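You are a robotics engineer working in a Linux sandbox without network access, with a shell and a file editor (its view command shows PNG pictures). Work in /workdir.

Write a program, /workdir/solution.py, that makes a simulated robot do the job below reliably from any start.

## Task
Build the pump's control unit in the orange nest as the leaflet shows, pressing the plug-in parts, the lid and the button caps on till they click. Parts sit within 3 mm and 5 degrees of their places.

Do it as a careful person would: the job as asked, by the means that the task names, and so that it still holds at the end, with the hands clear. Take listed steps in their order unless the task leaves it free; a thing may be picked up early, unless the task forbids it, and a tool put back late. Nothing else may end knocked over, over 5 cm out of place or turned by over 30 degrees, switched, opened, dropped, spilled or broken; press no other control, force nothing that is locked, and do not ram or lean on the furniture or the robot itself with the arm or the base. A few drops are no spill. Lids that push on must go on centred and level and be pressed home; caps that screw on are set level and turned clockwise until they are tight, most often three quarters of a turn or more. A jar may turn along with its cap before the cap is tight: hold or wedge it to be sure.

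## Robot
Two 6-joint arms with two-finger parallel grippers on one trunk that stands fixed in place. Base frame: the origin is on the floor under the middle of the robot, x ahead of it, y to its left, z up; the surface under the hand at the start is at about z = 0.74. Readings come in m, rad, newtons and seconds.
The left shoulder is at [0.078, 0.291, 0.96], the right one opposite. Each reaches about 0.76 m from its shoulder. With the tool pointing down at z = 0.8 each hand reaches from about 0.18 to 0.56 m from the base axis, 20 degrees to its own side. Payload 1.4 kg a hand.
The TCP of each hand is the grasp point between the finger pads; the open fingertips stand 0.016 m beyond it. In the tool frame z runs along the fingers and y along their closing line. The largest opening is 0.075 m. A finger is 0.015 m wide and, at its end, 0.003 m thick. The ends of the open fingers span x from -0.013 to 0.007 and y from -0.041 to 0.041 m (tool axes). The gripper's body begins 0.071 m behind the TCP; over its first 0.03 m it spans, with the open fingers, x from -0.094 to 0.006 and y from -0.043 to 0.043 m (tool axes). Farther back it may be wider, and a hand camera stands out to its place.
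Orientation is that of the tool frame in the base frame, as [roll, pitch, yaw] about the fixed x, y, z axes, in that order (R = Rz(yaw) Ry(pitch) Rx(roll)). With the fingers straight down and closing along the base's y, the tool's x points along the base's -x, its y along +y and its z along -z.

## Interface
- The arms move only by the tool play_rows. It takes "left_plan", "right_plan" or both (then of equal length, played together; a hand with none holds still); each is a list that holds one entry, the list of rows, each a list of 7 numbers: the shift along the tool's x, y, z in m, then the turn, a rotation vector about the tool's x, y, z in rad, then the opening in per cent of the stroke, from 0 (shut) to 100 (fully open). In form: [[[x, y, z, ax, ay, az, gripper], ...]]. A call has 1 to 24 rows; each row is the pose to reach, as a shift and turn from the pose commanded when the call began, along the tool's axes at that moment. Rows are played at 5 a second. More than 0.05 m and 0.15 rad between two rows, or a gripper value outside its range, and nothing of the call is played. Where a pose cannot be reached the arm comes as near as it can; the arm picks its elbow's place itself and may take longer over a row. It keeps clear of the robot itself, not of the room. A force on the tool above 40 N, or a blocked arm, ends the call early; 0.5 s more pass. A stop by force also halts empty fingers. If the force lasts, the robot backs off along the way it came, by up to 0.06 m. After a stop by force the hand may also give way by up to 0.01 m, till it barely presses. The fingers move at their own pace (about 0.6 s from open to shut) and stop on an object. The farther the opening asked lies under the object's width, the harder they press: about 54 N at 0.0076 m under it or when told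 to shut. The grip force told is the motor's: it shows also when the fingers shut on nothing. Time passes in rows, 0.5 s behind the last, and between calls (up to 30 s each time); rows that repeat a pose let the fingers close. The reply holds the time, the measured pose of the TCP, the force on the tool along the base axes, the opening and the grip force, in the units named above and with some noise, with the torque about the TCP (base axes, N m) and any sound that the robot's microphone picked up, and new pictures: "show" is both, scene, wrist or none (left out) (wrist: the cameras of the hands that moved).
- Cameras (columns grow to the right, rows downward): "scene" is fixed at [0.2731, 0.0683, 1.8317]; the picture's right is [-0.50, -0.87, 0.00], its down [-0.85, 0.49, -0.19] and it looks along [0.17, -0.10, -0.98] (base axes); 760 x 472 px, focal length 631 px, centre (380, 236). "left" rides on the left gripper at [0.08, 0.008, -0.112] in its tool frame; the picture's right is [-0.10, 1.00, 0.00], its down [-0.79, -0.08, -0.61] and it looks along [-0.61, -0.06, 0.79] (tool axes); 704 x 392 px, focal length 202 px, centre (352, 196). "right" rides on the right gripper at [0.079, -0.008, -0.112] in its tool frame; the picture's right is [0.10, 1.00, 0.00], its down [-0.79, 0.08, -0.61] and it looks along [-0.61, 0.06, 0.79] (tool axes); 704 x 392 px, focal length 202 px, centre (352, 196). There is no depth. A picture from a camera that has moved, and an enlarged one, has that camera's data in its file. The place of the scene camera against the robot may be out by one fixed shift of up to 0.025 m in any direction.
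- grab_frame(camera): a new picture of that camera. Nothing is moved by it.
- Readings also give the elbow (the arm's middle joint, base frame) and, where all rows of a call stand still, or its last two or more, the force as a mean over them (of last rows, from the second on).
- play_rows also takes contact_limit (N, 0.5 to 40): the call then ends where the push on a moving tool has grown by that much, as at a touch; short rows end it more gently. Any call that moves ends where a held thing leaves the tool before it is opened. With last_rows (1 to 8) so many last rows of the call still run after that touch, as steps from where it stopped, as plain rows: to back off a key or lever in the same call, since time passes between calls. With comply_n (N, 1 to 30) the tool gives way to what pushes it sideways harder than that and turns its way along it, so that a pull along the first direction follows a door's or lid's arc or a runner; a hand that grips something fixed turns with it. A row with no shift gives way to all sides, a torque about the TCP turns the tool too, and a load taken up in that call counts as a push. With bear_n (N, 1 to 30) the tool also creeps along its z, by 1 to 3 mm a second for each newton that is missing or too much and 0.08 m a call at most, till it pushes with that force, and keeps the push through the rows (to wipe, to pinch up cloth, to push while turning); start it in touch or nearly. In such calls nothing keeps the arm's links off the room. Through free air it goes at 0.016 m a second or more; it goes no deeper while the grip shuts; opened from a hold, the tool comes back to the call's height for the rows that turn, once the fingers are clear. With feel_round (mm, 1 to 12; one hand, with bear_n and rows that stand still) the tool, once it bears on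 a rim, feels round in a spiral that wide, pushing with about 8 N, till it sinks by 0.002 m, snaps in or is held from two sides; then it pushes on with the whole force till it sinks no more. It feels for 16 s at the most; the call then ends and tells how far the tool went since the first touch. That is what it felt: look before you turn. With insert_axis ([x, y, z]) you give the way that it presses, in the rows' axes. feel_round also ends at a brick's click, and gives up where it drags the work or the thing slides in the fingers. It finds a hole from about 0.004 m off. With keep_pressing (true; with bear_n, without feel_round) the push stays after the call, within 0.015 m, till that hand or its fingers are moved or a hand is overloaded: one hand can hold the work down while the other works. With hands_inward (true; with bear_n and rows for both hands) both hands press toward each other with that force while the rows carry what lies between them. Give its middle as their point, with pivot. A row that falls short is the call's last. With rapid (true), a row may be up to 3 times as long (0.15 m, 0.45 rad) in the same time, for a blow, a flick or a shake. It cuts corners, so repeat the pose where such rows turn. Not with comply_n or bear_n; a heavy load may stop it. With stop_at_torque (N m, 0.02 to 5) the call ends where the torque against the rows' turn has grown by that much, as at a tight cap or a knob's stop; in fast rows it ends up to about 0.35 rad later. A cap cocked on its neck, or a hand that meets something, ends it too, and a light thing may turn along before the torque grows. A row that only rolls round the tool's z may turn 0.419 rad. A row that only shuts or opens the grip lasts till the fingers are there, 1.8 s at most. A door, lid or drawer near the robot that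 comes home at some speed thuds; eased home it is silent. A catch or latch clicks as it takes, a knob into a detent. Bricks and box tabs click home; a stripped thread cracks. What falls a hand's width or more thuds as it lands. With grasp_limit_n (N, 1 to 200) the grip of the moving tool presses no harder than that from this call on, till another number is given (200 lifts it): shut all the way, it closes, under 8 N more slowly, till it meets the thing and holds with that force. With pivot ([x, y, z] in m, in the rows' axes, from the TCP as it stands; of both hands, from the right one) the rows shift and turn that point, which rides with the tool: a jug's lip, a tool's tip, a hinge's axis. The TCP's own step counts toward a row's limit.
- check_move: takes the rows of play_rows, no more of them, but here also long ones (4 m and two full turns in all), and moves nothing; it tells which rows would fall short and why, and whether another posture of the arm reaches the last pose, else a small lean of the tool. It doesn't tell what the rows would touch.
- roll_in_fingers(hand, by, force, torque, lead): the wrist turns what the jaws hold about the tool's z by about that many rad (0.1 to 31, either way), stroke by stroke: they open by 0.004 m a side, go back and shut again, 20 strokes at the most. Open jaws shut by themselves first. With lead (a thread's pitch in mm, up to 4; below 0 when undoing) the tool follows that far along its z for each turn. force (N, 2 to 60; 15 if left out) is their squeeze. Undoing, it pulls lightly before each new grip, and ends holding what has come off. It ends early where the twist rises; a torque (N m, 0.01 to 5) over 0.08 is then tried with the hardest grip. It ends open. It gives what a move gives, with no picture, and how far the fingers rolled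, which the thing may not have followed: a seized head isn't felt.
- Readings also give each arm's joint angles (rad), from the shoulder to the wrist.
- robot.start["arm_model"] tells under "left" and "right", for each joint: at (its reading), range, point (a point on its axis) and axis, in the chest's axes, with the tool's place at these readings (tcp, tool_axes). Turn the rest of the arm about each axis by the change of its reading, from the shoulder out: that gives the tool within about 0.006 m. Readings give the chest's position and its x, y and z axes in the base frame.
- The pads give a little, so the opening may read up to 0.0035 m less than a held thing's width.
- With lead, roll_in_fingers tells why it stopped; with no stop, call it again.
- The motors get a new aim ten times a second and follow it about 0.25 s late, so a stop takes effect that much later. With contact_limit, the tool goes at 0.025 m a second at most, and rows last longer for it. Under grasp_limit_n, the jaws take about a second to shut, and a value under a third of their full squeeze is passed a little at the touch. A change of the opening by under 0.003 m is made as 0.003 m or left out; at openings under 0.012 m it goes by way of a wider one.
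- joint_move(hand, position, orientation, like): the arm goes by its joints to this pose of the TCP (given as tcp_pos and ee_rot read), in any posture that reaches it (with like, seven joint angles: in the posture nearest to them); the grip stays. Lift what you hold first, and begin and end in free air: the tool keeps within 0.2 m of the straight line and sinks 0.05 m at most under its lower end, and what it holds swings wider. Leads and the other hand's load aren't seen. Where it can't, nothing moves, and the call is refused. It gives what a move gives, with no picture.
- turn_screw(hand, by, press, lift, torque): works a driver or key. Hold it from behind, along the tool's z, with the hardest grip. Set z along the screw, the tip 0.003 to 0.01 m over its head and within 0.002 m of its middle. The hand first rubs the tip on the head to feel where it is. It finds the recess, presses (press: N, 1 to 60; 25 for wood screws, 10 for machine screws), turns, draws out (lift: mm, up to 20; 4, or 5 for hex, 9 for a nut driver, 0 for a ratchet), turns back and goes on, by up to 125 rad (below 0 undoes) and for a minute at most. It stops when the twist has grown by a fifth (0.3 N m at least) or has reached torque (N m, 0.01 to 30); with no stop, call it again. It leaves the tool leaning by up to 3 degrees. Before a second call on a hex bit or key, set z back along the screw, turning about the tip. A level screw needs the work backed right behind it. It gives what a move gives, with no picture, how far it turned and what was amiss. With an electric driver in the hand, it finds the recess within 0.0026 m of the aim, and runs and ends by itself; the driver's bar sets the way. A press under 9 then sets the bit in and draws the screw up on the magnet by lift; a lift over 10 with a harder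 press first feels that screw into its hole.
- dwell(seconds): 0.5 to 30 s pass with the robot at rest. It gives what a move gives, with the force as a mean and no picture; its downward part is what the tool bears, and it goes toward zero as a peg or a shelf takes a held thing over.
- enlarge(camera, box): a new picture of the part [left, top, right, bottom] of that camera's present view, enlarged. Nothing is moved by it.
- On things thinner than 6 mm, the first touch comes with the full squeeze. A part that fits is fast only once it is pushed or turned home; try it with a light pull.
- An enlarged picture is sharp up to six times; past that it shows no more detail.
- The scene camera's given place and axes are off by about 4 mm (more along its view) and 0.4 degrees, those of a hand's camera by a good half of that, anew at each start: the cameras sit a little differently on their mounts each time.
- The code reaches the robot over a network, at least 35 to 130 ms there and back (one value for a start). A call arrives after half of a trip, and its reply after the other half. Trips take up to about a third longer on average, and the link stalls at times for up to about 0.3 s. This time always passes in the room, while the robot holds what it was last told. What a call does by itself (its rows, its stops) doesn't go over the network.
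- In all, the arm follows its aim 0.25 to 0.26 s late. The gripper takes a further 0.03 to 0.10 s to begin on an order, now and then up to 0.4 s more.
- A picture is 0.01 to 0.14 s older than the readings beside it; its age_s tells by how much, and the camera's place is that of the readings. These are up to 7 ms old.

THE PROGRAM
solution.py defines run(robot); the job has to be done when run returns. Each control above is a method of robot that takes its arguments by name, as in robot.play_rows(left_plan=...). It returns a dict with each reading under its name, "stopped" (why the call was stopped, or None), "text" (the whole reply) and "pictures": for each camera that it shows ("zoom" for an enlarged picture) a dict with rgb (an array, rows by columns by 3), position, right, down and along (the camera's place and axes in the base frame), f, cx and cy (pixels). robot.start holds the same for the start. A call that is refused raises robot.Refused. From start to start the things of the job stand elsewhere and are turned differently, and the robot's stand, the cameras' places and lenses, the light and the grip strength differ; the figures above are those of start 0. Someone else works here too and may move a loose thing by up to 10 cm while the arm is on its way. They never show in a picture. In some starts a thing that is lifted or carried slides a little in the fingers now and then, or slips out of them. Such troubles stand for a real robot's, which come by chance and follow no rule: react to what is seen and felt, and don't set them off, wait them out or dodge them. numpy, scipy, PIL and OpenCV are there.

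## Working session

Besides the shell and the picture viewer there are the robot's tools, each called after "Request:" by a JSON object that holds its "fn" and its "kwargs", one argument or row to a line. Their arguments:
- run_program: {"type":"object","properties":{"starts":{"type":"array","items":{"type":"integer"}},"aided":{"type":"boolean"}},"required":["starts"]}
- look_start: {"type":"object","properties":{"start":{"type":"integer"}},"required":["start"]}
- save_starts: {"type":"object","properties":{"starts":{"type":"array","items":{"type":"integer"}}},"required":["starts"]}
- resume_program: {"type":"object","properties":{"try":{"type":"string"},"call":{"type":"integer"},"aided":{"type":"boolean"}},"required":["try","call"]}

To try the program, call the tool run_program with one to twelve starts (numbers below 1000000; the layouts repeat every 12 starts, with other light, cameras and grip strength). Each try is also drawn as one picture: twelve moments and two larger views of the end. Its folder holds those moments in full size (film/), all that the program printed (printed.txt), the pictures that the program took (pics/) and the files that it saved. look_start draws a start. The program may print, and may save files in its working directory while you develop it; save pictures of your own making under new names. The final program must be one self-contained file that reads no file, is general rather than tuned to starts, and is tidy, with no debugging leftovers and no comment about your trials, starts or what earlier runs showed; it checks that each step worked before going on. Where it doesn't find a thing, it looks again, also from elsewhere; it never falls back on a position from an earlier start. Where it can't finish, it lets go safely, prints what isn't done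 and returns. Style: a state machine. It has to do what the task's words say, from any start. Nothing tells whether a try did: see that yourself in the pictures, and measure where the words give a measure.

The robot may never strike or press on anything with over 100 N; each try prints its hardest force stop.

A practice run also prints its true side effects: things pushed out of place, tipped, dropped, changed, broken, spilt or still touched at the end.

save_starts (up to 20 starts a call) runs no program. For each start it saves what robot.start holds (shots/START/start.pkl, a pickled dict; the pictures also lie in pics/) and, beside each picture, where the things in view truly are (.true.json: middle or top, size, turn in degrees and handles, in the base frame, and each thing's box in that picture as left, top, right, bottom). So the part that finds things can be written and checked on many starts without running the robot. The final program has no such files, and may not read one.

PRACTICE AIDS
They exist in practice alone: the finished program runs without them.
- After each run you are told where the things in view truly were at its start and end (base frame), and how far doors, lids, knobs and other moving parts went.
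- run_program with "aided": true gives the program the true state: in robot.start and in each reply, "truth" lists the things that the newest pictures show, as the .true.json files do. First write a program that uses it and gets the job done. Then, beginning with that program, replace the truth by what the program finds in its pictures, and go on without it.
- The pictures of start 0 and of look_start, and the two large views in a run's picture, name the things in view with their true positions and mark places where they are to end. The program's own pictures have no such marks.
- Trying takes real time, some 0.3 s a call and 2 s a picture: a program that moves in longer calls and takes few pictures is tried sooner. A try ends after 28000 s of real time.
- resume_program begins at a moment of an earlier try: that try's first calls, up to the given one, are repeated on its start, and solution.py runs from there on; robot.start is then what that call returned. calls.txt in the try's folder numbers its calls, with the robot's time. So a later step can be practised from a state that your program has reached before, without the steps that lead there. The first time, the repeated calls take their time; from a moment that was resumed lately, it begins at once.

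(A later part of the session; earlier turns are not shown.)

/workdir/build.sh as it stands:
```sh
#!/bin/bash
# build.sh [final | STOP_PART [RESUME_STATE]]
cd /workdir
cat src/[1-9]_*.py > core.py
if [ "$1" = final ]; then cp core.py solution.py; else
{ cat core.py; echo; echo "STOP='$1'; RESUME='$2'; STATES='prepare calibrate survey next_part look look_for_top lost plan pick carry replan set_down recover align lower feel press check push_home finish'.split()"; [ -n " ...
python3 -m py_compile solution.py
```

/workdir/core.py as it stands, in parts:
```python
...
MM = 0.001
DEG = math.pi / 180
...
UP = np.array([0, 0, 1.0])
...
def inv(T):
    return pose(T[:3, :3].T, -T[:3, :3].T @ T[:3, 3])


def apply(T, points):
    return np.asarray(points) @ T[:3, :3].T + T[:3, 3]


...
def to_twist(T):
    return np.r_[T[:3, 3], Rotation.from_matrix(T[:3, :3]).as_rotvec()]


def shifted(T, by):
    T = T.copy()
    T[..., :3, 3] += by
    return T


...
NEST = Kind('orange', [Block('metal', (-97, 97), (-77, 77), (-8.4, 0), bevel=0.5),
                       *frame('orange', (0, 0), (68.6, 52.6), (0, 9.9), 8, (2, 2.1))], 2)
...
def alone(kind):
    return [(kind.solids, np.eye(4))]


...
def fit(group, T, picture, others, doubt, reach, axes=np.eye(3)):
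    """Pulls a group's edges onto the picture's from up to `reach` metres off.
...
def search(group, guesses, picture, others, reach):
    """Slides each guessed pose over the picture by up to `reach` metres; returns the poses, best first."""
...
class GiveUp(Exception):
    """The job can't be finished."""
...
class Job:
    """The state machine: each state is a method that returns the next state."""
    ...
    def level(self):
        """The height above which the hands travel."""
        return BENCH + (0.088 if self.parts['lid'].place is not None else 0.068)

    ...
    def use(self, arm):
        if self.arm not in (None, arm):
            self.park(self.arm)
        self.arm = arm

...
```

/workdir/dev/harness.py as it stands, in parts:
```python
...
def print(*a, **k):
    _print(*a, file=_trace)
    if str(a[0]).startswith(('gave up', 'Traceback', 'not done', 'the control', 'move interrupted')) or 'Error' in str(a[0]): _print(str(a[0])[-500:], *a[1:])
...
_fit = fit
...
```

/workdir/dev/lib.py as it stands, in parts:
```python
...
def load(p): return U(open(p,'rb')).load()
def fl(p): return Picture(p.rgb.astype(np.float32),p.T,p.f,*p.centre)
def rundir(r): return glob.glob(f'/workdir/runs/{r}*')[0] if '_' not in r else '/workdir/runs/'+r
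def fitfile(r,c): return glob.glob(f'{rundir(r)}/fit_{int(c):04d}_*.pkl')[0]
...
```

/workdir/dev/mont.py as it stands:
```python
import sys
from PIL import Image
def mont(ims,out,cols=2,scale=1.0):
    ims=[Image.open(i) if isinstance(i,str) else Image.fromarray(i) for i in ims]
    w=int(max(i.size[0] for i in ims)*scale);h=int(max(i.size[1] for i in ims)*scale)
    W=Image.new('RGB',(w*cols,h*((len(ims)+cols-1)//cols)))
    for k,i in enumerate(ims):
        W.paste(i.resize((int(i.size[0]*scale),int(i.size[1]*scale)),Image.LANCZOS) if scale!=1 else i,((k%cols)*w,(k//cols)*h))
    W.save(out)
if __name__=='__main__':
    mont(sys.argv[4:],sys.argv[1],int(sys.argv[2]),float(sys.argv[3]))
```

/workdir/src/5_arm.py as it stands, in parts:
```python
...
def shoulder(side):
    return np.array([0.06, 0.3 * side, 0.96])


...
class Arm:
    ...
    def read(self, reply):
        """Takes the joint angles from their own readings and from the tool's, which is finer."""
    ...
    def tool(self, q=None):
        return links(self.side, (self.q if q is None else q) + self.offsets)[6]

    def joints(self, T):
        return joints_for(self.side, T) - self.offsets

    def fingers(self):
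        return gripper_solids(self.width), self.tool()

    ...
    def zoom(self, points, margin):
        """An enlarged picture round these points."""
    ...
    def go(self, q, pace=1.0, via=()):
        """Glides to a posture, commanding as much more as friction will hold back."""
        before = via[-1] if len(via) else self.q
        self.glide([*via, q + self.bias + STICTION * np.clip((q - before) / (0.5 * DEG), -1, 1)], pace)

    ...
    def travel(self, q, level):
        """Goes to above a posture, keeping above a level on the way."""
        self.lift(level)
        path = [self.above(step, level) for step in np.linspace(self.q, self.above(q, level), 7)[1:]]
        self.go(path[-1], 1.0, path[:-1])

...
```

```bash
cd /workdir && cut -c1-260 runs/016_start3/trace.txt | grep -v "^\['" | grep -v "next_part\|carry \|pick " | head -190
```

```text
[159 0s 0r] look capacitor
      fit 163 recognise/navy=0.60
[163 331s 10r] look_for_top capacitor
      fit 165 find_again/navy=0.80
[165 334s 14r] plan capacitor
      right w=20 [ 603 -271  758] tilt 40 q [  9  56  77  15 -29 -41] -> bench up=1.0 [ 356 -307  774] tilt -50 q [-33  39 136   3  51 -83]
      fit 167 find_again/navy=0.72
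      fit 174 see_held/navy=0.71
[174 352s 36r] set_down capacitor
[180 364s 48r] plan capacitor
      right w=20 [ 368 -304  768] tilt -4 q [ -1  36 108  36   1   2] -> SEAT [478  56 780] tilt -5 q [  34   73   34   67    6 -107]
      fit 182 find_again/navy=0.81
[182 369s 54r] plan capacitor
      right w=20 [ 360 -303  768] tilt -5 q [-12  26 127  24   6 -84] -> SEAT [478  56 780] tilt -5 q [  34   73   34   67    6 -107]
      fit 184 find_again/navy=0.78
      fit 192 see_held/navy=0.57
[192 388s 75r] align capacitor
      fit 193 see_station/green=0.59
      fit 203 see_station/green=0.14 see_held/navy=0.58
   hover [-1.17 -2.89  9.74] [-0.39 -0.29 -0.  ] []
      > 208 the right tool went since the first touch: [0.003, 0.0025, -0.0071] | heard: snap | stopped in row 3 (right hand): it sank and bears again, or is held from two sides; the commanded pose is now the measured one
   felt [  5.01 -16.12  11.45] [-3.06 -1.93 -0.24] []
      fit 207 see_station/green=0.14 see_held/navy=0.59
   seen [-7.   14.01  8.83] [  -1.04    4.43 -165.09] []
[-7.3, -6.6, -0.7]
   rest [ 1.2  -9.25  1.94] [-1.79  0.24 -0.34] []
      fit 209 see_station/green=0.11 see_held/navy=0.59
[213 435s 160r] check capacitor
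capacitor: check [-0.22  0.46  0.57] [-1.52  3.76 -0.  ] 0.63
      fit 215 see_station/green=0.40 check/navy=0.63
[215 436s 163r] look relay
      fit 217 recognise/orange=0.56
[217 439s 166r] plan relay
      right w=24 [459 -37 758] tilt -0 q [37 65 54 57  1 55] -> bench up=0.0 [288  17 758] tilt -0 q [55 49 86 41  1  7]
      fit 220 find_again/orange=0.70
      fit 240 see_held/orange=0.50
[240 485s 211r] set_down relay
[246 496s 223r] plan relay
      left w=24 [290  21 758] tilt 0 q [-57  39 105  32  -1 -61] -> bench up=0.0 [366 301 758] tilt 0 q [ -2  34 114  28  -1 -16]
      fit 251 find_again/orange=0.75
      fit 263 see_held/orange=0.52
[263 533s 260r] set_down relay
[269 545s 272r] plan relay
      left w=22 [372 316 761] tilt -40 q [ 22  58  89  59 -30  42] -> bench up=1.0 [365 313 766] tilt 50 q [ 22  30 129  19 -51 -90]
      fit 271 find_again/orange=0.50
      fit 282 see_held/orange=0.60
[282 572s 302r] set_down relay
[288 583s 313r] plan relay
      left w=13 [364 298 769] tilt -5 q [  3  36 109  36  -3  19] -> SEAT [470 114 788] tilt -5 q [-17  45  87  42  -6 110]
      fit 290 find_again/orange=0.67
      fit 301 see_held/orange=0.48
[301 608s 340r] align relay
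      fit 302 see_station/green=0.30
      fit 312 see_station/green=0.30 see_held/orange=0.47
   hover [ 0.14  0.68 15.2 ] [ 1.18 -0.72  0.29] []
      > 322 the left tool went since the first touch: [0.0001, 0.0002, 0.0002]
   felt [-0.37  1.59 14.76] [ 1.49 -2.42 -0.28] []
      fit 321 see_station/green=0.30 see_held/orange=0.45
   seen [ 0.62  1.06 15.5 ] [ 1.12 -2.41 -0.33] []
      > 324 the left tool went since the first touch: [0.0, -0.0001, 0.0001]
[-1.3, 0.3, 8.2]
   bear 22 [ 1.49  0.94 14.4 ] [ 1.85 -2.49  0.18] []
      > 325 the left tool went since the first touch: [-0.0001, -0.0003, 0.0]
[0.1, 0.3, 8.6]
   bear 30 [ 0.3   1.78 14.39] [ 2.22 -2.59 -0.27] []
[-1.3, -1.1, 8.1]
   rest [ 0.3   1.7  14.38] [ 2.22 -2.58 -0.27] []
      fit 323 see_station/green=0.30 see_held/orange=0.45
[329 700s 501r] check relay
relay: check [-0.8  -0.31  1.39] [ 1.53 -0.02  0.23] 0.16
      fit 331 see_station/green=0.51 check/orange=0.16
[331 702s 503r] look fuse carrier
      fit 334 recognise/brown=0.43
[335 706s 510r] look fuse carrier
      fit 337 recognise/brown=0.11
[338 709s 514r] look fuse carrier
      fit 340 recognise/brown=0.08
[341 711s 518r] look fuse carrier
      fit 343 recognise/brown=0.07
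[344 714s 523r] look fuse carrier
      fit 346 recognise/brown=0.12
[347 717s 527r] look fuse carrier
[347 717s 527r] survey fuse carrier
      fit 358 recognise/blue=0.79
[360 737s 553r] look fuse carrier
      fit 362 recognise/brown=0.47
[362 743s 558r] look_for_top fuse carrier
      fit 364 find_again/brown=0.87
      fit 367 find_again/brown=0.63
[367 753s 566r] plan fuse carrier
      right w=19 [ 421 -118  759] tilt -5 q [34 48 90 40 -4 69] -> bench up=0.0 [297 -40 759] tilt -5 q [ 41  43  99  38   4 -39]
      fit 369 find_again/brown=0.81
      fit 378 see_held/brown=0.56
[378 775s 589r] set_down fuse carrier
[384 786s 598r] plan fuse carrier
      right w=24 [298 -54 757] tilt 50 q [ 31  27 143 -27  42  48] -> bench up=1.0 [304 -50 761] tilt -40 q [ 22  41 124   9  41 -90]
      fit 386 find_again/brown=0.86
      fit 395 see_held/brown=0.73
[395 810s 621r] set_down fuse carrier
[402 823s 632r] plan fuse carrier
      left w=12 [296 -41 768] tilt 10 q [-53  44  92  37   8  75] -> SEAT [517  61 786] tilt 10 q [-29  68  41  62 -10 -58]
      fit 406 find_again/brown=0.66
      fit 422 see_held/brown=0.40
[422 865s 665r] align fuse carrier
      fit 423 see_station/green=0.09
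      fit 433 see_station/green=0.15 see_held/brown=0.53
   hover [ 3.08 -1.61 13.57] [-0.19 -0.13 -1.03] []
      > 443 the left tool went since the first touch: [-0.0001, -0.0003, -0.0001]
   felt [ 1.7  -1.64  3.66] [ 1.93 -1.15 -1.19] []
      fit 442 see_station/green=0.24 see_held/brown=0.43
   seen [ 2.22 -4.04  6.56] [ 2.4  -1.39 -1.03] []
      > 445 the left tool went since the first touch: [0.0001, 0.0001, 0.0001]
[-2.2, 0.6, 8.0]
   bear 22 [ 3.45 -2.64  3.42] [ 2.9  -1.28 -0.9 ] []
      > 446 the left tool went since the first touch: [0.0, 0.0, 0.0]
[-2.4, 0.1, 7.3]
   bear 30 [ 1.74 -1.94  3.33] [ 2.94 -1.51 -1.39] []
[-1.5, 0.1, 7.7]
   rest [ 1.79 -1.82  3.34] [ 2.94 -1.57 -1.41] []
      fit 444 see_station/green=0.65 see_held/brown=0.52
[450 958s 807r] check fuse carrier
fuse carrier: check [-0.26  0.24 -7.  ] [ 1.95  0.65 -0.08] 0.45
      fit 452 see_station/green=0.55 check/brown=0.45
[452 959s 809r] look display
      fit 456 recognise/black=0.05
[457 970s 822r] look display
      fit 459 recognise/black=0.26
[460 973s 826r] look display
      fit 462 recognise/black=0.26
[463 975s 831r] look display
      fit 465 recognise/black=0.29
[466 978s 837r] look display
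      fit 468 recognise/black=0.09
[469 981s 841r] look display
      fit 471 recognise/black=0.27
[472 984s 847r] look display
      fit 474 recognise/black=0.21
[475 987s 851r] look display
      fit 477 recognise/black=0.27
[478 990s 856r] look display
      fit 480 recognise/black=0.40
[481 992s 860r] look display
      fit 483 recognise/black=0.17
[484 995s 864r] look display
      fit 486 recognise/black=0.11
[487 998s 869r] look display
      fit 489 recognise/black=0.00
[490 1001s 873r] look display
      fit 492 recognise/black=0.00
[493 1004s 878r] look display
      fit 495 recognise/black=0.41
[496 1006s 882r] look display
      fit 498 recognise/black=0.33
[499 1012s 889r] look display
      fit 501 recognise/black=0.73
[501 1014s 892r] plan display
      left w=40 [ 327 -122  760] tilt -32 q [-72  61  74  37  31 -95] -> bench up=1.0 [367 307 771] tilt 45 q [ 18  26 130  17 -46 -85]
      fit 506 find_again/black=0.79
      fit 516 see_held/black=0.66
[516 1051s 932r] set_down display
[522 1061s 944r] plan display
      left w=22 [366 299 774] tilt 5 q [  2  28 119  24   0  21] -> SEAT [532 110 792] tilt 5 q [-25  69  38  67  -6 -63]
      fit 524 find_again/black=0.88
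      fit 532 see_held/black=0.52
[532 1081s 969r] align display
      fit 533 see_station/green=0.47
      fit 543 see_station/green=0.27 see_held/black=0.39
   hover [ 1.18 -0.54 10.48] [ 0.07 -0.33 -0.09] []
      > 551 the left tool went since the first touch: [0.0001, 0.0003, -0.0004]
   felt [ 2.42 -2.98  1.83] [-2.6   0.74 -0.75] []
      fit 550 see_station/green=0.49 see_held/black=0.46
   seen [-2.65  3.1   1.66] [ -0.8   -4.32 179.24] []
      > 553 the left tool went since the first touch: [0.0001, 0.0, -0.0001]
[-1.3, 1.3, 8.8]
   bear 22 [-0.6  -2.6   1.94] [-3.61  0.49  0.32] []
      > 554 the left tool went since the first touch: [0.0002, -0.0002, 0.0]
[-1.0, -0.1, 9.9]
   bear 30 [ 1.83 -3.71  1.72] [-3.88  0.48 -0.34] []
[0.3, -0.3, 8.9]
   rest [ 1.87 -3.72  1.73] [-3.88  0.48 -0.28] []
      fit 552 see_station/green=0.29 see_held/black=0.38
[558 1171s 1182r] check display
display: check [ 0.98 -0.28  0.63] [-0.85 -0.79 -0.82] 0.35
      fit 560 see_station/green=0.40 check/black=0.35
[560 1173s 1185r] plan lid
      right w=48 [ 602 -156  795] tilt 25 q [ 15  62  53  37  -5 -10] -> bench up=1.0 [ 359 -105  795] tilt 25 q [ 35  21 125   7  -9 -21]
      fit 564 find_again/blue=0.83
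      fit 573 see_held/blue=0.73
[573 1201s 1219r] set_down lid
[580 1214s 1236r] plan lid
```

```bash
cd /workdir && cut -c1-260 runs/016_start3/trace.txt | grep -v "^\['" | grep -v "next_part\|carry \|pick " | tail -n +190; grep -m1 "^\['" runs/016_start3/trace.txt; python3 dev/lib.py 016_start3 193 203 217 302 312 334 423 533 543
```

```text
[580 1214s 1236r] plan lid
      left w=48 [ 359 -104  795] tilt 10 q [-52  62  50  59   7  64] -> SEAT [526 105 817] tilt 10 q [-22  63  45  59   2  24]
      fit 584 find_again/blue=0.78
      fit 597 see_held/blue=0.79
[597 1248s 1271r] align lid
      fit 598 see_station/black=0.13
      fit 608 see_station/black=0.34 see_held/blue=0.85
   hover [ 0.01  1.11 13.41] [ 0.49  0.05 -0.03] []
      > 618 the left tool went since the first touch: [0.0006, 0.0002, -0.0005]
   felt [-0.11  3.79 -0.98] [ 2.42 -0.98 -0.26] []
      fit 617 see_station/black=0.18 see_held/blue=0.78
   seen [0.6  0.7  2.56] [-0.64 -0.56 -0.73] []
      > 620 the left tool went since the first touch: [0.0002, -0.0001, -0.0001]
[-1.3, -0.9, 7.2]
   bear 22 [-0.64  1.89  0.33] [-0.84 -0.34 -0.44] []
      > 621 the left tool went since the first touch: [0.0001, -0.0001, 0.0]
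[-2.6, -0.8, 8.2]
   bear 30 [-0.64  1.98  0.51] [-1.14 -0.33 -0.66] []
[-2.0, -2.1, 8.8]
   rest [-0.62  1.91  0.53] [-1.13 -0.34 -0.6 ] []
      > 624 heard: snap
      fit 619 see_station/black=0.56 see_held/blue=0.77
[625 1341s 1466r] check lid
lid: check [0.24 0.7  2.36] [ 0.3  -0.27 -0.74] 0.78
      fit 627 see_station/black=0.77 check/blue=0.78
[627 1343s 1468r] look red cap
      fit 630 recognise/red=0.71
[630 1347s 1473r] plan red cap
      left w=16 [386  37 758] tilt 0 q [-45  46  92  38  -1 -86] -> SEAT [486 145 815] tilt 0 q [-25  51  68  57  -1 -63]
      fit 633 find_again/red=0.73
      fit 643 see_held/red=0.36
[643 1373s 1506r] align red cap
      fit 644 see_station/blue=0.69
      fit 654 see_station/blue=0.71 see_held/red=0.41
   hover [-3.16 -3.07 10.05] [-0.55 -0.07 -0.  ] []
      > 664 the left tool went since the first touch: [0.0001, 0.0007, 0.0]
   felt [-2.22  4.41  3.94] [ 3.48  0.62 -0.11] []
      fit 663 see_station/blue=0.68 see_held/red=0.46
   seen [-1.74  5.17  7.19] [  3.62   0.34 -10.98] []
      > 666 the left tool went since the first touch: [0.0001, -0.0003, 0.0]
[-1.5, 0.9, 8.3]
   bear 22 [-3.02  4.68  3.89] [ 3.67  0.69 -0.28] []
      > 667 the left tool went since the first touch: [0.0, -0.0003, -0.0001]
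[-0.7, 0.3, 10.6]
   bear 30 [-1.92  4.71  3.9 ] [ 4.02  0.91 -0.13] []
[-0.5, -0.1, 9.2]
   rest [-1.97  4.89  4.03] [ 4.08  0.97 -0.13] []
      fit 665 see_station/blue=0.67 see_held/red=0.50
[671 1467s 1691r] check red cap
red cap: check [-0.49  0.11 -4.44] [1.15 8.03 0.23] 0.19
      fit 673 see_station/blue=0.61 check/red=0.19
[673 1469s 1694r] look yellow cap
      fit 677 recognise/yellow=0.66
[677 1480s 1702r] plan yellow cap
      right w=16 [ 451 -227  758] tilt 0 q [  4  41 101  34   1 -94] -> bench up=1.0 [333   0 758] tilt 0 q [ 43  49  86  41   1 -41]
      fit 679 find_again/yellow=0.71
      fit 687 see_held/yellow=0.47
[687 1502s 1725r] set_down yellow cap
[694 1515s 1738r] plan yellow cap
      left w=16 [333   0 758] tilt -0 q [-43  49  85  41  -1  45] -> SEAT [485 115 815] tilt 0 q [-28  55  61  60  -1 -60]
      fit 698 find_again/yellow=0.73
      fit 705 see_held/yellow=0.41
[705 1539s 1760r] align yellow cap
      fit 706 see_station/blue=0.70
      fit 714 see_station/blue=0.66 see_held/yellow=0.52
   hover [ 0.28  1.99 10.48] [-0.59 -0.71 -0.  ] []
      > 724 the left tool went since the first touch: [0.0003, 0.0005, 0.0002]
   felt [2.44 7.97 1.11] [ 5.08 -0.63 -0.65] []
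      fit 723 see_station/blue=0.66 see_held/yellow=0.53
   seen [2.24 8.36 4.52] [ 5.3  -0.05 -8.16] []
      > 726 the left tool went since the first touch: [-0.0002, -0.0001, 0.0]
[-0.4, 0.8, 8.9]
   bear 22 [3.32 7.73 0.87] [ 5.22  0.38 -0.18] []
      > 727 the left tool went since the first touch: [0.0002, -0.0005, -0.0001]
[0.7, -0.3, 10.6]
   bear 30 [2.28 8.35 1.03] [ 4.84  0.45 -0.44] []
[0.0, -1.0, 9.9]
   rest [2.37 8.5  1.06] [ 4.89  0.43 -0.44] []
      fit 725 see_station/blue=0.67 see_held/yellow=0.49
[731 1628s 1917r] check yellow cap
yellow cap: check [-0.23  0.22  2.32] [0.18 0.27 0.  ] 0.78
      fit 733 see_station/blue=0.69 check/yellow=0.78
[733 1630s 1919r] look first white cap
      fit 737 recognise/white=0.96
[737 1640s 1929r] plan first white cap
      right w=16 [ 503 -255  761] tilt -25 q [ -9  56  80  43  26 -79] -> SEAT [485  88 818] tilt -25 q [  32   72   35   61   25 -107]
      fit 739 find_again/white=0.95
[739 1644s 1934r] plan first white cap
      right w=16 [ 503 -259  761] tilt -25 q [ -9  51  91  32  26 -91] -> SEAT [485  88 818] tilt -25 q [  32   72   35   61   25 -107]
      fit 741 find_again/white=0.95
      fit 749 see_held/white=0.61
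[749 1661s 1959r] align first white cap
      fit 750 see_station/blue=0.57
      fit 760 see_station/blue=0.65 see_held/white=0.75
   hover [-1.66 -0.69 12.62] [ 0.06  1.01 -0.  ] []
      > 770 the right tool went since the first touch: [0.0039, -0.0007, -0.005] | stopped in row 3 (right hand): it sank and bears again, or is held from two sides; the commanded pose is now the measured one
   felt [ 0.56 -8.45  1.39] [-4.97 -7.08  1.02] []
      fit 769 see_station/blue=0.73 see_held/white=0.72
   seen [-1.74 10.25  2.42] [ -11.31    5.82 -163.01] []
      > 772 the right tool went since the first touch: [-0.0003, 0.0003, 0.0]
[-0.9, -0.1, 7.5]
   bear 22 [  6.39 -14.04  -4.83] [-12.97 -13.23   2.7 ] []
      > 773 the right tool went since the first touch: [0.0006, -0.0004, 0.0]
[-1.0, -1.0, 8.3]
   bear 30 [  6.41 -14.12  -4.75] [-12.45 -13.91   1.82] []
[-1.2, -0.4, 7.6]
   rest [  6.38 -14.1   -4.75] [-12.48 -13.91   1.86] []
      fit 771 see_station/blue=0.68 see_held/white=0.75
[777 1747s 2154r] check first white cap
first white cap: check [-0.61  0.11  2.38] [-0.6  -0.86 -0.01] 0.16
      fit 779 see_station/blue=0.65 check/white=0.16
[779 1749s 2157r] look second white cap
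      fit 782 recognise/white=0.96
[782 1755s 2163r] plan second white cap
      right w=16 [ 577 -413  760] tilt -15 q [-22  68  53  53  16 -97] -> SEAT [485  59 817] tilt -15 q [  31   69   37   65   15 -105]
      fit 784 find_again/white=0.96
[784 1758s 2167r] plan second white cap
      right w=16 [ 578 -413  760] tilt -15 q [-22  67  53  52  16 -98] -> SEAT [485  59 817] tilt -15 q [  31   69   37   65   15 -105]
      fit 786 find_again/white=0.94
      fit 795 see_held/white=0.56
[795 1777s 2191r] align second white cap
      fit 796 see_station/blue=0.63
      fit 806 see_station/blue=0.68 see_held/white=0.75
   hover [ 1.22  1.97 13.82] [ 0.1  0.2 -0. ] []
      > 811 the right tool went since the first touch: [0.0043, 0.0032, -0.0071] | stopped in row 3 (right hand): it sank and bears again, or is held from two sides; the commanded pose is now the measured one
   felt [ 6.91 -8.85 -1.42] [-4.69 -5.84  0.7 ] []
      fit 810 see_station/blue=0.72 see_held/white=0.71
   seen [-10.     8.57   0.26] [  -9.45    5.65 -163.76] []
      > 813 the right tool went since the first touch: [-0.0006, 0.0004, 0.0002]
[-0.6, 0.1, 7.8]
   bear 22 [ 11.84 -11.86  -4.39] [-12.64 -11.54   1.62] []
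      > 814 the right tool went since the first touch: [0.0003, -0.0005, 0.0]
[-1.6, -0.8, 8.8]
   bear 30 [ 10.74 -12.31  -4.29] [-12.24 -12.2    1.22] []
[-0.7, -1.2, 7.7]
   rest [ 10.8  -12.41  -4.2 ] [-12.26 -12.21   1.21] []
      fit 812 see_station/blue=0.65 see_held/white=0.71
[818 1853s 2368r] check second white cap
second white cap: check [ 0.59 -0.1   0.57] [-2.31  2.38  0.13] 0.16
      fit 820 see_station/blue=0.56 check/white=0.16
[820 1855s 2371r] finish 
the control unit is built
['clock: 428.9', 'left_tcp_pos: [0.2934, 0.4452, 1.0469]', 'left_ee_rot: [3.138, 0.242, -2.592]', 'left_contact_force: [0.3, -0.2, -0.5]', 'left_mean force: [0.16, 0.08, -0.01]', 'left_wrist_torque: [-0.01, 0.0, 0.0]', 'left_gripper_width: 0.075', 'left_gripper_force: 0.1', 'left_joint angles: [-0.553, -0.014, 0.0, 1.557, 1.354, 1.574, -0.003]', 'left_elbow: [0.074, 0.3089, 1.2241]', 'right_tcp_pos: [0.5038, 0.0776, 0.8067]', 'right_ee_rot: [3.013, -0.147, 1.894]', 'right_contact_force: [-4.4, -3.8, 2.8]', 'right_mean force: [-1.14, -2.32, 8.12]', 'right_wrist_torque: [-0.05, 0.04, 0.02]', 'right_gripper_width: 0.0186', 'right_gripper_force: 50.0', 'right_joint angles: [0.604, 1.333, 0.0, 0.422, 1.222, 1.466, 1.869]', 'right_elbow: [0.2881, -0.1428, 1.022]', "right hand out of reach, approached as far as the arm can: row 3 (row 3: the arm can't take that pose from this posture; short by 0.0 m and 0.0 rad)"]
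```

View /workdir/v/o.png

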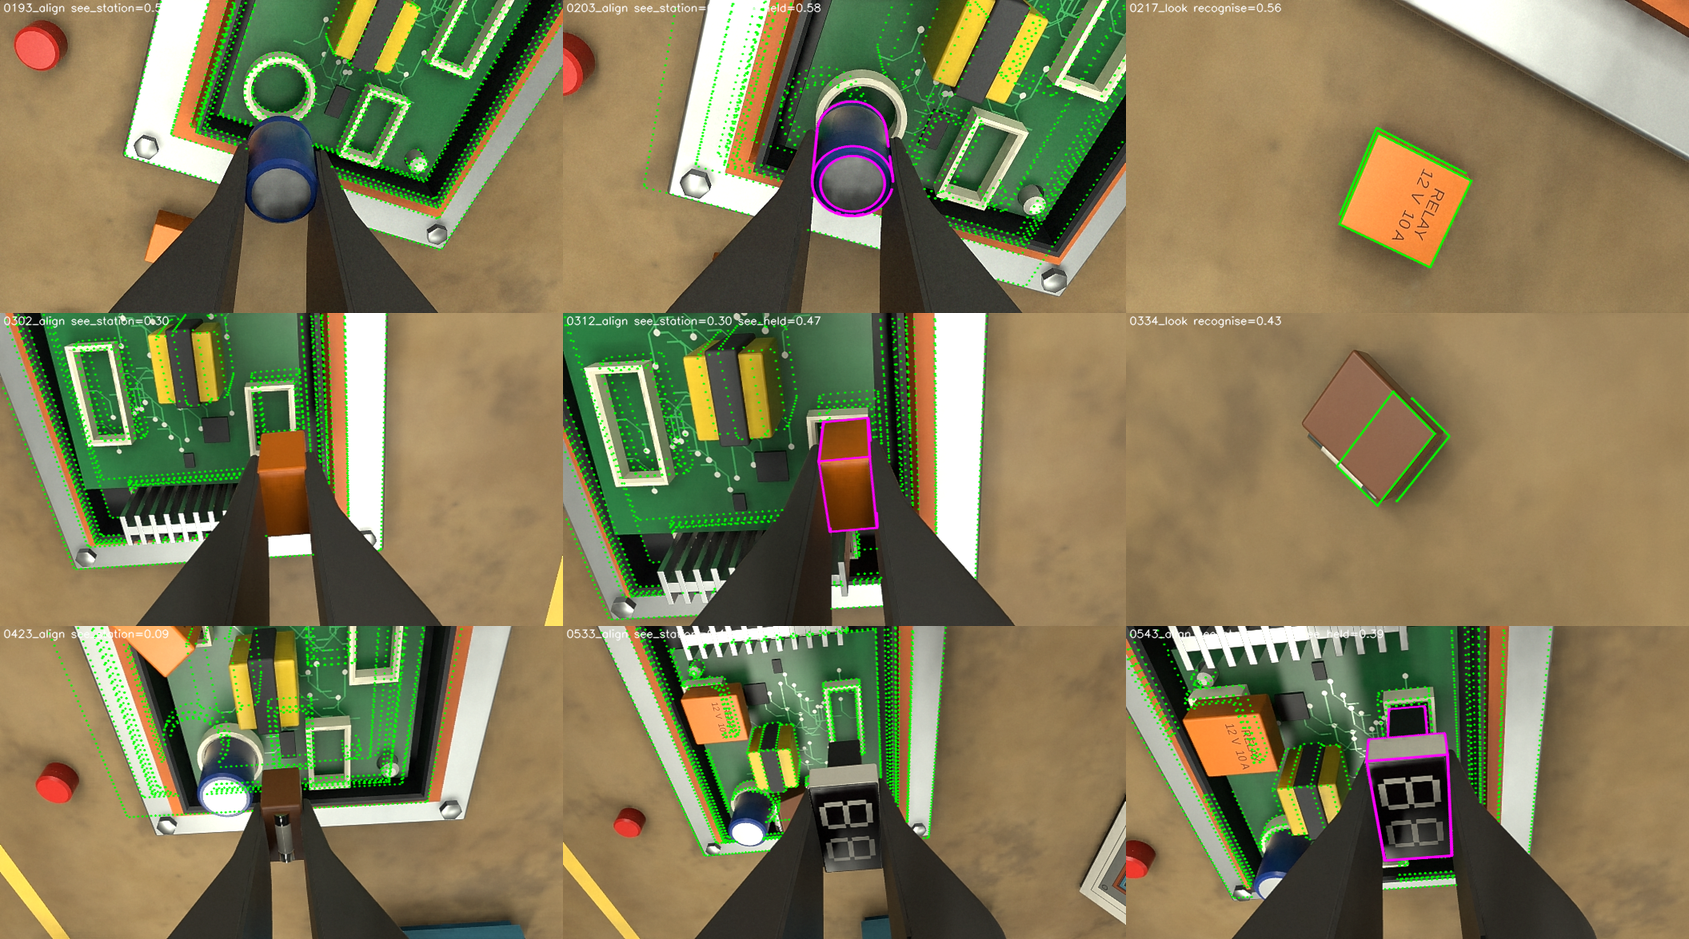

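View /workdir/runs/016_start3/film.png

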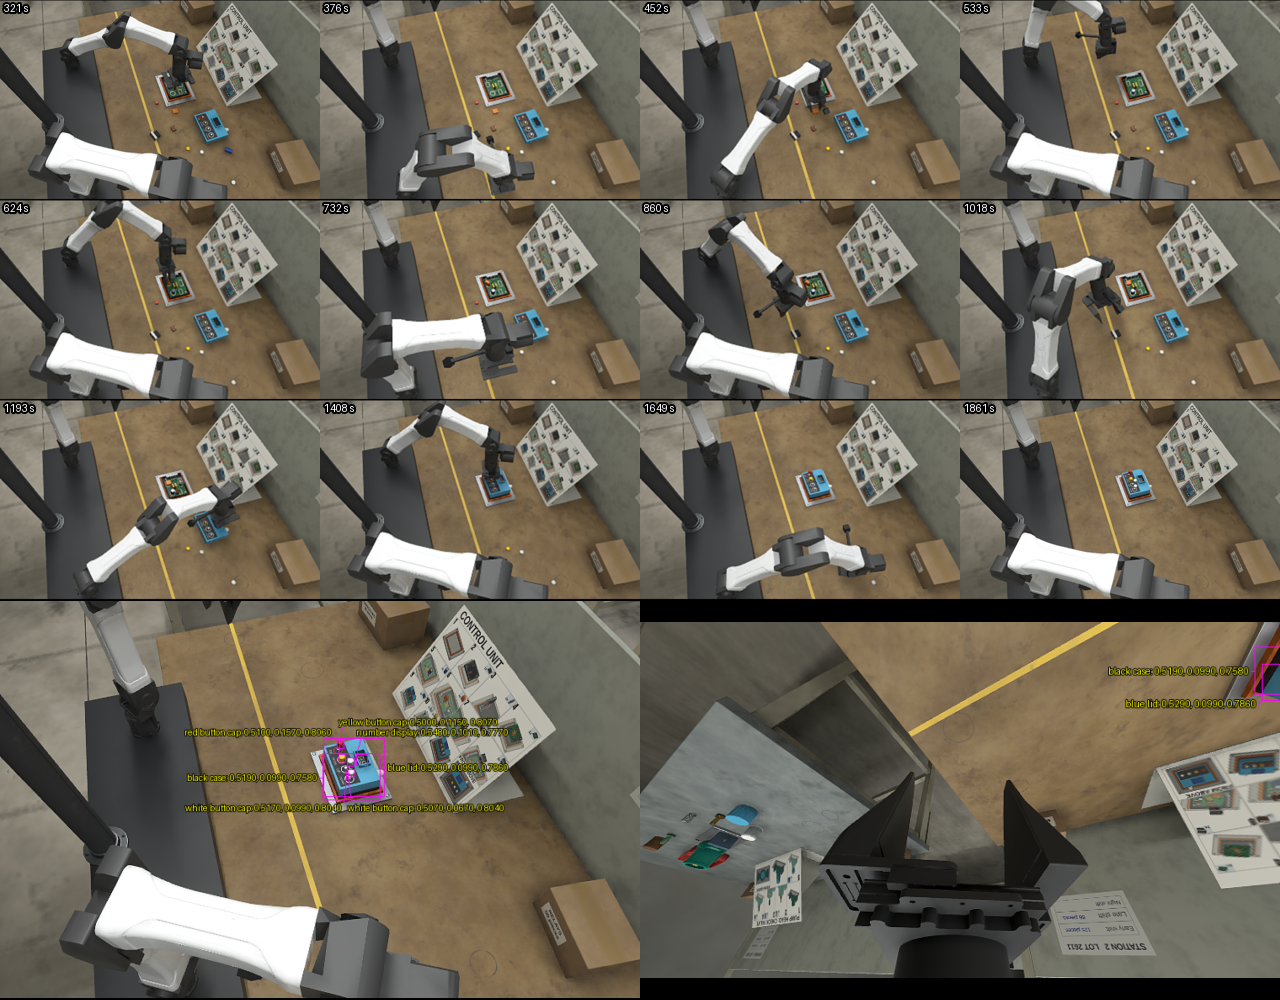

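```bash
cd /workdir/dev && cat > t14.py <<'EOF'
from lib import *
d=rundir(sys.argv[1])
job=load(sorted(glob.glob(d+'/state_*.pkl'))[-1])[0]
L=load(d+'/log.pkl')[0]
print(job.nest[:3,3]*1000,[(p.name,(p.place[:3,3]*1000).round(1)) for p in job.parts.values() if p.place is not None and p.kind.large])
for f in sorted(glob.glob(d+'/fit_*.pkl')):
    pic,fs=load(f);pic=fl(pic)
    for g,T0,others,doubt,reach,axes,out,who in fs:
        if who!='see_station': continue
        others=others[:2]
        best=(0,None)
        for dz in (0,-0.008,0.008):
          for T in search(g,[shifted(job.nest,dz*UP)],pic,others,0.025):
            T,s=fit(g,T,pic,others,(8,8,8,1.5,1.5,2),5*MM)
            if s>best[0]: best=(s,T)
        e=to_twist(inv(job.nest)@best[1]);e0=to_twist(inv(job.nest)@out[0])
        print(os.path.basename(f)[4:-4],f'{out[1]:.2f} {best[0]:.2f}',(e[:3]*1000).round(1),np.degrees(e[3:]).round(1),'was',(e0[:3]*1000).round(1),'eye',(pic.eye*1000).round())
        break
EOF
python3 t14.py 016_start3
```

```text
[504.49 102.56 748.4 ] [('case', array([-0.1,  0.1,  0. ])), ('board', array([10.1, -0.2,  8.2])), ('lid', array([ 0.1,  0.8, 13.3]))]
0193_align 0.59 0.59 [-3.6  1.2 -1.3] [0.1 0.5 0.3] was [-3.6  1.2 -1.5] eye [449. 121. 951.]
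0203_align 0.14 0.58 [-10.3  11.3   5.5] [ 0.2  0.7 -0.1] was [-4.8  1.2 -3.6] eye [457. 130. 920.]
0207_align 0.14 0.57 [-7.   8.3  0.9] [-0.5  0.1 -0.2] was [-5.1  0.6 -2. ] eye [453. 126. 916.]
0209_align 0.11 0.54 [-12.4  14.   11.1] [ 0.   1.3 -0.3] was [-4.5  1.9 -2.1] eye [459. 129. 918.]
0215_check 0.40 0.46 [-5.   5.1  5.8] [-0.5  5.6 -2. ] was [-4.   3.   0.5] eye [458. 130. 958.]
0302_align 0.30 0.26 [ 0.6 -0.1  1.8] [-4.1 -0.4 -0. ] was [ 1.2 -1.4 -0.2] eye [460.  42. 953.]
0312_align 0.30 0.25 [1.5 0.2 7. ] [ 1.  -1.4  0.1] was [-0.5 -0.7 -1.4] eye [461.  45. 919.]
0321_align 0.30 0.24 [0.6 0.3 6.6] [ 0.8 -1.5  0.3] was [-1.4 -0.6 -1.8] eye [461.  45. 918.]
0323_align 0.30 0.26 [0.1 1.  6.4] [ 1.1 -1.4  0.4] was [-2.3  0.2 -2.6] eye [461.  50. 919.]
0331_check 0.51 0.47 [-1.8 -0.9  0.2] [-0.7 -0.1  0. ] was [-1.8 -0.9  0.1] eye [449.  59. 929.]
0423_align 0.09 0.57 [ 5.3 13.8  6.4] [ 1.1 -0.5 -0. ] was [ 1.2 -0.1 -2.5] eye [523. 159. 926.]
0433_align 0.15 0.58 [3.2 5.2 0.5] [ 0.   0.1 -0.2] was [-0.6  2.   1.2] eye [526. 154. 896.]
0442_align 0.24 0.59 [2.  3.9 0.1] [-0.   0.2 -0.1] was [1.5 0.7 0.9] eye [522. 153. 896.]
0444_align 0.65 0.60 [-0.5  2.  -2.8] [-0.6  0.4 -0.2] was [-0.5  2.  -2.9] eye [517. 156. 885.]
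0452_check 0.55 0.53 [0.2 1.4 0. ] [ 0.2 -0.1 -0.5] was [0.2 1.4 0.1] eye [511. 161. 920.]
0533_align 0.47 0.43 [2.3 2.7 0.5] [ 0.7 -0.4 -0.6] was [2.3 2.7 0.4] eye [536. 201. 946.]
0543_align 0.27 0.41 [0.7 5.3 0.1] [ 0.2  0.  -0.5] was [0.4 4.2 0.4] eye [544. 199. 906.]
0550_align 0.49 0.42 [1.  3.8 0.7] [ 0.2 -0.  -0.6] was [1.1 3.9 0.8] eye [542. 199. 908.]
0552_align 0.29 0.43 [-1.6  2.1 -3.5] [-0.5 -0.1 -0.2] was [ 1.8  2.7 -2.5] eye [539. 203. 898.]
0560_check 0.40 0.42 [-1.   1.2  0.4] [ 0.2  0.2 -0.2] was [-0.9  1.6  0.3] eye [529. 204. 922.]
0598_align 0.13 0.37 [ 1.7 10.4  2.6] [ 5.7 -0.8 -0.2] was [ 0.1 -1.2  0.5] eye [428. 112. 960.]
0608_align 0.34 0.62 [-0.4  3.  -0.6] [-0.1 -0.   0.1] was [-0.3  1.3 -1.2] eye [427. 112. 922.]
0617_align 0.18 0.47 [-0.1  3.9  1.3] [1.2 0.2 0.1] was [-0.2  1.9 -1.1] eye [430. 112. 925.]
0619_align 0.56 0.56 [-1.5  2.3 -3.6] [-0.7  0.3  0.4] was [-1.6  2.3 -3.6] eye [427. 115. 908.]
0627_check 0.77 0.59 [0.8 2.5 4.6] [ 0.1 -0.9  0. ] was [-0.7  3.  -0.5] eye [429. 116. 916.]
0644_align 0.69 0.70 [-2.7  0.7  0.4] [ 0.  -0.   0.4] was [-2.7  0.7  0.4] eye [493. 226. 958.]
0654_align 0.71 0.71 [-1.5  0.7  1.4] [ 0.2 -0.1  0.3] was [-1.5  0.7  1.4] eye [497. 229. 941.]
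0663_align 0.68 0.68 [-0.9  0.7  1.5] [0.3 0.1 0.1] was [-0.9  0.7  1.6] eye [507. 227. 940.]
0665_align 0.67 0.67 [-0.3 -0.  -1.5] [ 0.1 -0.3  0.1] was [-0.3 -0.  -1.5] eye [505. 224. 935.]
0673_check 0.61 0.61 [-1.3  0.7  2.9] [ 1.1 -0.1  0.5] was [-1.3  0.4  2.5] eye [503. 222. 947.]
0706_align 0.70 0.70 [-2.2 -0.1  0.6] [-0.6 -0.1  0.7] was [-2.2 -0.1  0.7] eye [493. 195. 957.]
0714_align 0.66 0.68 [-0.9  0.2  1.5] [-0.2  0.   0.6] was [-0.9  0.2  1.6] eye [500. 197. 943.]
0723_align 0.66 0.68 [-1.8  0.   1.6] [-0.2 -0.   0.7] was [-1.9  0.3  1.8] eye [504. 197. 941.]
0725_align 0.67 0.70 [-0.4 -0.9 -1.9] [-0.6 -0.3  0.5] was [-0.5 -0.6 -2. ] eye [498. 196. 932.]
0733_check 0.69 0.70 [-2.2  0.8  2.8] [1.5 0.1 0.2] was [-1.7 -0.7  1.5] eye [491. 197. 947.]
0750_align 0.57 0.70 [-5.8  4.6  3.9] [1.3 0.8 0.4] was [0.4 4.7 3.9] eye [470. 110. 988.]
0760_align 0.65 0.70 [-3.3  3.6  3. ] [1.3 0.7 0.3] was [-0.8  3.7  3.1] eye [469. 108. 969.]
0769_align 0.73 0.66 [-3.6  3.2  3. ] [1.3 0.9 0.2] was [-3.6  3.2  3. ] eye [467. 112. 971.]
0771_align 0.68 0.62 [2.  1.6 2.1] [1.5 0.4 0.2] was [-4.3  1.7  2.2] eye [467.  90. 961.]
0779_check 0.65 0.63 [-0.2  1.1  1.1] [0.7 0.2 0.2] was [-1.2  1.1  1.1] eye [457.  83. 975.]
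0796_align 0.63 0.67 [-5.4  2.6  3.7] [0.8 1.4 0.7] was [-4.8  2.7  1.7] eye [465. 100. 983.]
0806_align 0.68 0.70 [-2.3  1.6  4. ] [1.1 1.4 0.5] was [-2.4  1.4  4. ] eye [466. 104. 964.]
0810_align 0.72 0.71 [-2.3  1.4  3.4] [1.1 1.4 0.5] was [-2.3  1.3  3.6] eye [459. 101. 967.]
0812_align 0.65 0.62 [-1.2  0.4  1.8] [1.1 1.1 0.4] was [-1.3  0.3  1.9] eye [460.  90. 955.]
0820_check 0.56 0.56 [-0.7  1.3  3.3] [1.3 1.3 0.5] was [-0.7  1.3  3.2] eye [447.  75. 974.]
```

```bash
cd /workdir/dev && cat > t15.py <<'EOF'
from lib import *
d=rundir(sys.argv[1]);hand=sys.argv[2];a,b=int(sys.argv[3]),int(sys.argv[4])
L=load(d+'/log.pkl')[0]
for c,n,kw,r in L:
    if a<=c<=b:
        j=r.get(hand+'_joint angles')
        print(c,n,len(kw.get(hand+'_plan',[[]])[0]),r.get('clock'),np.degrees(j).round(1) if j else '',np.array(r.get(hand+'_tcp_pos',[0]))*1000,r.get(hand+'_contact_force'),r.get(hand+'_gripper_width'),r.get('stopped') or '')
EOF
python3 t15.py 016_start3 right 189 208;python3 t15.py 016_start3 left 419 434; python3 - <<'EOF'
from lib import *
d=rundir('016_start3')
job=load(sorted(glob.glob(d+'/state_*.pkl'))[-1])[0]
for c,k in ((193,1),(203,1),(207,1),(423,0),(433,0)):
    pic,fs=load(fitfile('016_start3',c));a=job.arms[k]
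    print(c,np.degrees(a.joints(pic.T@inv(a.mount))).round(1))
EOF
```

```text
189 play_rows 6 383.0 [-11.2  24.3   0.  123.3  30.1  84.8  80.1] [ 377.7 -303.4  790.3] [-0.8, -0.7, -0.8] 0.0186 
190 play_rows 6 384.8 [-11.1  17.9   0.  119.8  40.3  84.8  80.1] [ 376.7 -302.4  834.6] [-0.8, 1.1, 0.0] 0.0186 
191 play_rows 14 388.2 [ 34.5  68.5   0.   32.7  71.9  84.5 107.5] [488.1  63.8 835.6] [-2.8, -1.2, -0.5] 0.0186 
192 enlarge 0 None  [0] None None 
193 enlarge 0 None  [0] None None 
194 play_rows 6 390.7 [ 34.6  75.5   0.   23.   73.4  84.7 107.6] [499.7  72.1 817.5] [-4.6, -3.1, 5.5] 0.0186 
195 play_rows 7 392.9 [ 34.3  77.3   0.   23.3  74.3  84.3 106.7] [491.9  65.4 798.2] [1.3, 1.4, 1.2] 0.0186 
196 play_rows 7 394.9 [ 34.8  76.2   0.   23.5  74.1  85.  109.6] [494.8  69.9 807.4] [1.8, 1.7, 0.4] 0.0186 
197 play_rows 7 396.9 [ 34.7  75.6   0.   25.3  73.3  84.5 109.2] [492.3  69.4 805.1] [-5.5, -4.8, 6.2] 0.0186 
198 play_rows 7 399.1 [ 34.7  76.2   0.   25.   73.1  84.6 108.4] [492.2  69.1 801.1] [1.2, 1.7, -0.7] 0.0186 
199 play_rows 7 401.1 [ 34.7  74.1   0.   25.3  73.   84.8 108.8] [497.1  70.8 819.7] [-1.5, -1.1, 0.0] 0.0186 
200 play_rows 7 403.3 [ 34.6  75.8   0.   25.6  72.5  84.5 108.8] [494.3  69.4 802.6] [-2.8, -1.8, -0.4] 0.0186 
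201 play_rows 7 405.3 [ 34.6  75.2   0.   24.8  72.6  84.6 107. ] [496.5  70.7 811.6] [-1.6, 0.1, -0.9] 0.0186 
202 play_rows 7 407.2 [ 34.9  75.8   0.   24.3  72.5  85.1 108.9] [497.3  73.  808.9] [-1.5, -1.4, 2.5] 0.0186 
203 enlarge 0 None  [0] None None 
204 play_rows 7 409.8 [ 34.7  76.9   0.   23.2  73.9  84.7 108.9] [494.7  70.  802.9] [0.9, -0.1, 4.0] 0.0186 
205 play_rows 7 411.8 [ 34.8  76.4   0.   24.2  73.3  84.8 106.7] [492.7  69.6 802.8] [-0.8, -0.1, 0.6] 0.0186 
206 play_rows 7 413.8 [ 34.7  76.4   0.   24.1  73.3  84.8 106.9] [493.5  69.6 803.9] [2.0, 0.4, 0.8] 0.0186 
207 enlarge 0 None  [0] None None 
208 play_rows 3 428.9 [ 34.6  76.4   0.   24.2  70.   84.  107.1] [503.8  77.6 806.7] [-4.4, -3.8, 2.8] 0.0186 stopped in row 3 (right hand): it sank and bears again, or is held from two sides; the commanded pose is now the measured one
419 play_rows 6 858.4 [52.8 43.1  0.  89.2 42.6 97.5 78.7] [306.6 -59.4 788.4] [-0.3, -0.3, -1.3] 0.0109 
420 play_rows 7 860.4 [52.7 38.8  0.  84.4 52.  97.5 78.6] [306.4 -58.7 837.3] [0.5, 1.2, -1.0] 0.0109 
421 play_rows 20 865.1 [ 29.1  68.6   0.   29.1  73.7  80.2 -58. ] [527.2  49.4 837.5] [-3.1, 2.1, -0.2] 0.0109 
422 enlarge 0 None  [0] None None 
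423 enlarge 0 None  [0] None None 
424 play_rows 7 867.7 [ 29.4  69.7   0.   36.5  65.6  80.3 -57.9] [527.2  47.1 796.2] [2.8, -1.7, 1.8] 0.0109 
425 play_rows 7 869.7 [ 29.3  69.1   0.   36.5  65.8  80.2 -57.8] [528.3  46.8 801.2] [-2.2, 0.5, -0.9] 0.0109 
426 play_rows 7 871.7 [ 29.3  69.6   0.   36.5  65.9  80.  -57.8] [526.5  47.1 796.6] [0.7, 0.3, 0.2] 0.0109 
427 play_rows 7 873.6 [ 29.3  69.2   0.   36.2  66.1  80.  -57.1] [526.8  46.5 801.3] [1.4, -0.4, 0.3] 0.0109 
428 play_rows 7 875.6 [ 29.3  69.6   0.   36.4  65.9  80.2 -57.3] [526.2  47.8 797.1] [-1.5, 1.3, -0.2] 0.0109 
429 play_rows 7 877.6 [ 29.3  69.2   0.   36.3  65.7  80.  -57.3] [528.4  45.7 801.1] [1.5, -1.6, -0.6] 0.0109 
430 play_rows 7 879.6 [ 29.3  69.3   0.   35.5  66.8  80.  -58. ] [527.6  46.8 803.4] [0.0, -0.3, 0.1] 0.0109 
431 play_rows 7 881.5 [ 29.3  70.4   0.   34.5  67.   79.9 -58. ] [528.   46.3 798.7] [-0.1, -0.2, 0.0] 0.0109 
432 play_rows 7 883.5 [ 29.3  70.1   0.   33.6  67.6  80.  -58. ] [529.7  45.  805.2] [1.7, -2.1, 0.4] 0.0109 
433 enlarge 0 None  [0] None None 
434 play_rows 7 885.9 [ 29.8  68.6   0.   38.   64.8  81.4 -56.4] [525.7  46.7 799. ] [0.5, -1.2, 0.7] 0.0109 
193 [  34.4   68.3   32.6   71.6    5.6 -107.4]
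203 [  34.8   76.1   23.9   72.6    5.  -108.8]
207 [  34.6   76.2   24.5   73.     5.3 -106.9]
423 [-29.1  68.9  29.4  73.9  -9.7 -58.1]
433 [-29.4  70.2  33.5  67.6  -9.9 -58. ]
```

```bash
cd /workdir && cat > dev/e2.py <<'EOF'

def survey(self):
    for arm in self.arms:
        self.use(arm)
        toward=self.nest[:3,3]-shoulder(arm.side);az=math.atan2(toward[1],toward[0])
        for k,el in enumerate((70,55,45,40,36,32,28,25,28,32,36,45)):
            q=np.array([az,0,el*DEG,0,0,arm.side*1.5])
            for sh in np.arange(30,90,0.25)*DEG:
                q[1]=sh;q[3]=math.pi-sh-q[2]-10*DEG
                if arm.tool(q)[2,3]<0.83: break
            arm.travel(q,self.level()) if k==0 else arm.go(q,0.5)
            for rep in range(2):
                pic=arm.zoom(apply(self.nest,NEST.corners),0.02)
                best=(0,None)
                for dz in (0,-0.01,0.01):
                  for T in search(alone(NEST),[shifted(self.nest,dz*UP)],pic,[arm.fingers()],0.03):
                    T,s=_fit(alone(NEST),T,pic,[arm.fingers()],(8,8,8,1.5,1.5,2),5*MM)
                    if s>best[0]: best=(s,T)
                e=to_twist(inv(self.nest)@best[1])
                print(arm.hand,np.degrees(arm.q).round(1),f'{best[0]:.2f}',(e[:3]*1000).round(1),np.degrees(e[3:]).round(1))
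                if el!=28: break
                arm.read(self.robot.dwell(seconds=2))
    raise GiveUp('end')
Job.survey=survey
EOF
EXP=e2 ./build.sh '' /workdir/runs/014_start3/state_0046.pkl
```

```text
(no output)
```

Request:
{"fn": "resume_program", "kwargs": {
  "try": "runs/014_start3",
  "call": 46,
  "aided": true
}}

```text
start 3: the program ran to its end; ended at 173 s after 62 calls; force stops 0; side effects: none; picture: runs/017_start3/film.png
truly, at the start (base frame, m): black case middle [0.29, 0.307, 0.75], turned -119.0 degrees; heat sink middle [0.477, 0.483, 0.756], turned 155.0 degrees; circuit board middle [0.569, 0.283, 0.754], turned 19.0 degrees; capacitor middle [0.632, -0.285, 0.75], turned -42.0 degrees; relay middle [0.475, -0.034, 0.746], turned 90.0 degrees; fuse carrier middle [0.438, -0.117, 0.746], turned 101.0 degrees; number display middle [0.35, -0.125, 0.749], turned -70.0 degrees; blue lid middle [0.608, -0.159, 0.763], turned -88.0 degrees; red button cap middle [0.405, 0.037, 0.746], turned -48.0 degrees; yellow button cap middle [0.467, -0.226, 0.746], turned -51.0 degrees; white button cap middle [0.591, -0.411, 0.746], turned -83.0 degrees; white button cap middle [0.518, -0.258, 0.746], turned 23.0 degrees
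truly, at the end (base frame, m): black case middle [0.29, 0.307, 0.75], turned -119.0 degrees; heat sink middle [0.477, 0.483, 0.756], turned 155.0 degrees; circuit board middle [0.569, 0.283, 0.754], turned 19.0 degrees; capacitor middle [0.632, -0.285, 0.75], turned -42.0 degrees; relay middle [0.475, -0.034, 0.746], turned 90.0 degrees; fuse carrier middle [0.438, -0.117, 0.746], turned 101.0 degrees; number display middle [0.35, -0.125, 0.749], turned -70.0 degrees; blue lid middle [0.608, -0.159, 0.763], turned -88.0 degrees; red button cap middle [0.405, 0.037, 0.746], turned -48.0 degrees; yellow button cap middle [0.467, -0.226, 0.746], turned -51.0 degrees; white button cap middle [0.591, -0.411, 0.746], turned -83.0 degrees; white button cap middle [0.518, -0.258, 0.746], turned 23.0 degrees; leaflet middle [0.825, 0.128, 0.873], turned -91.0 degrees
gave up: end
```

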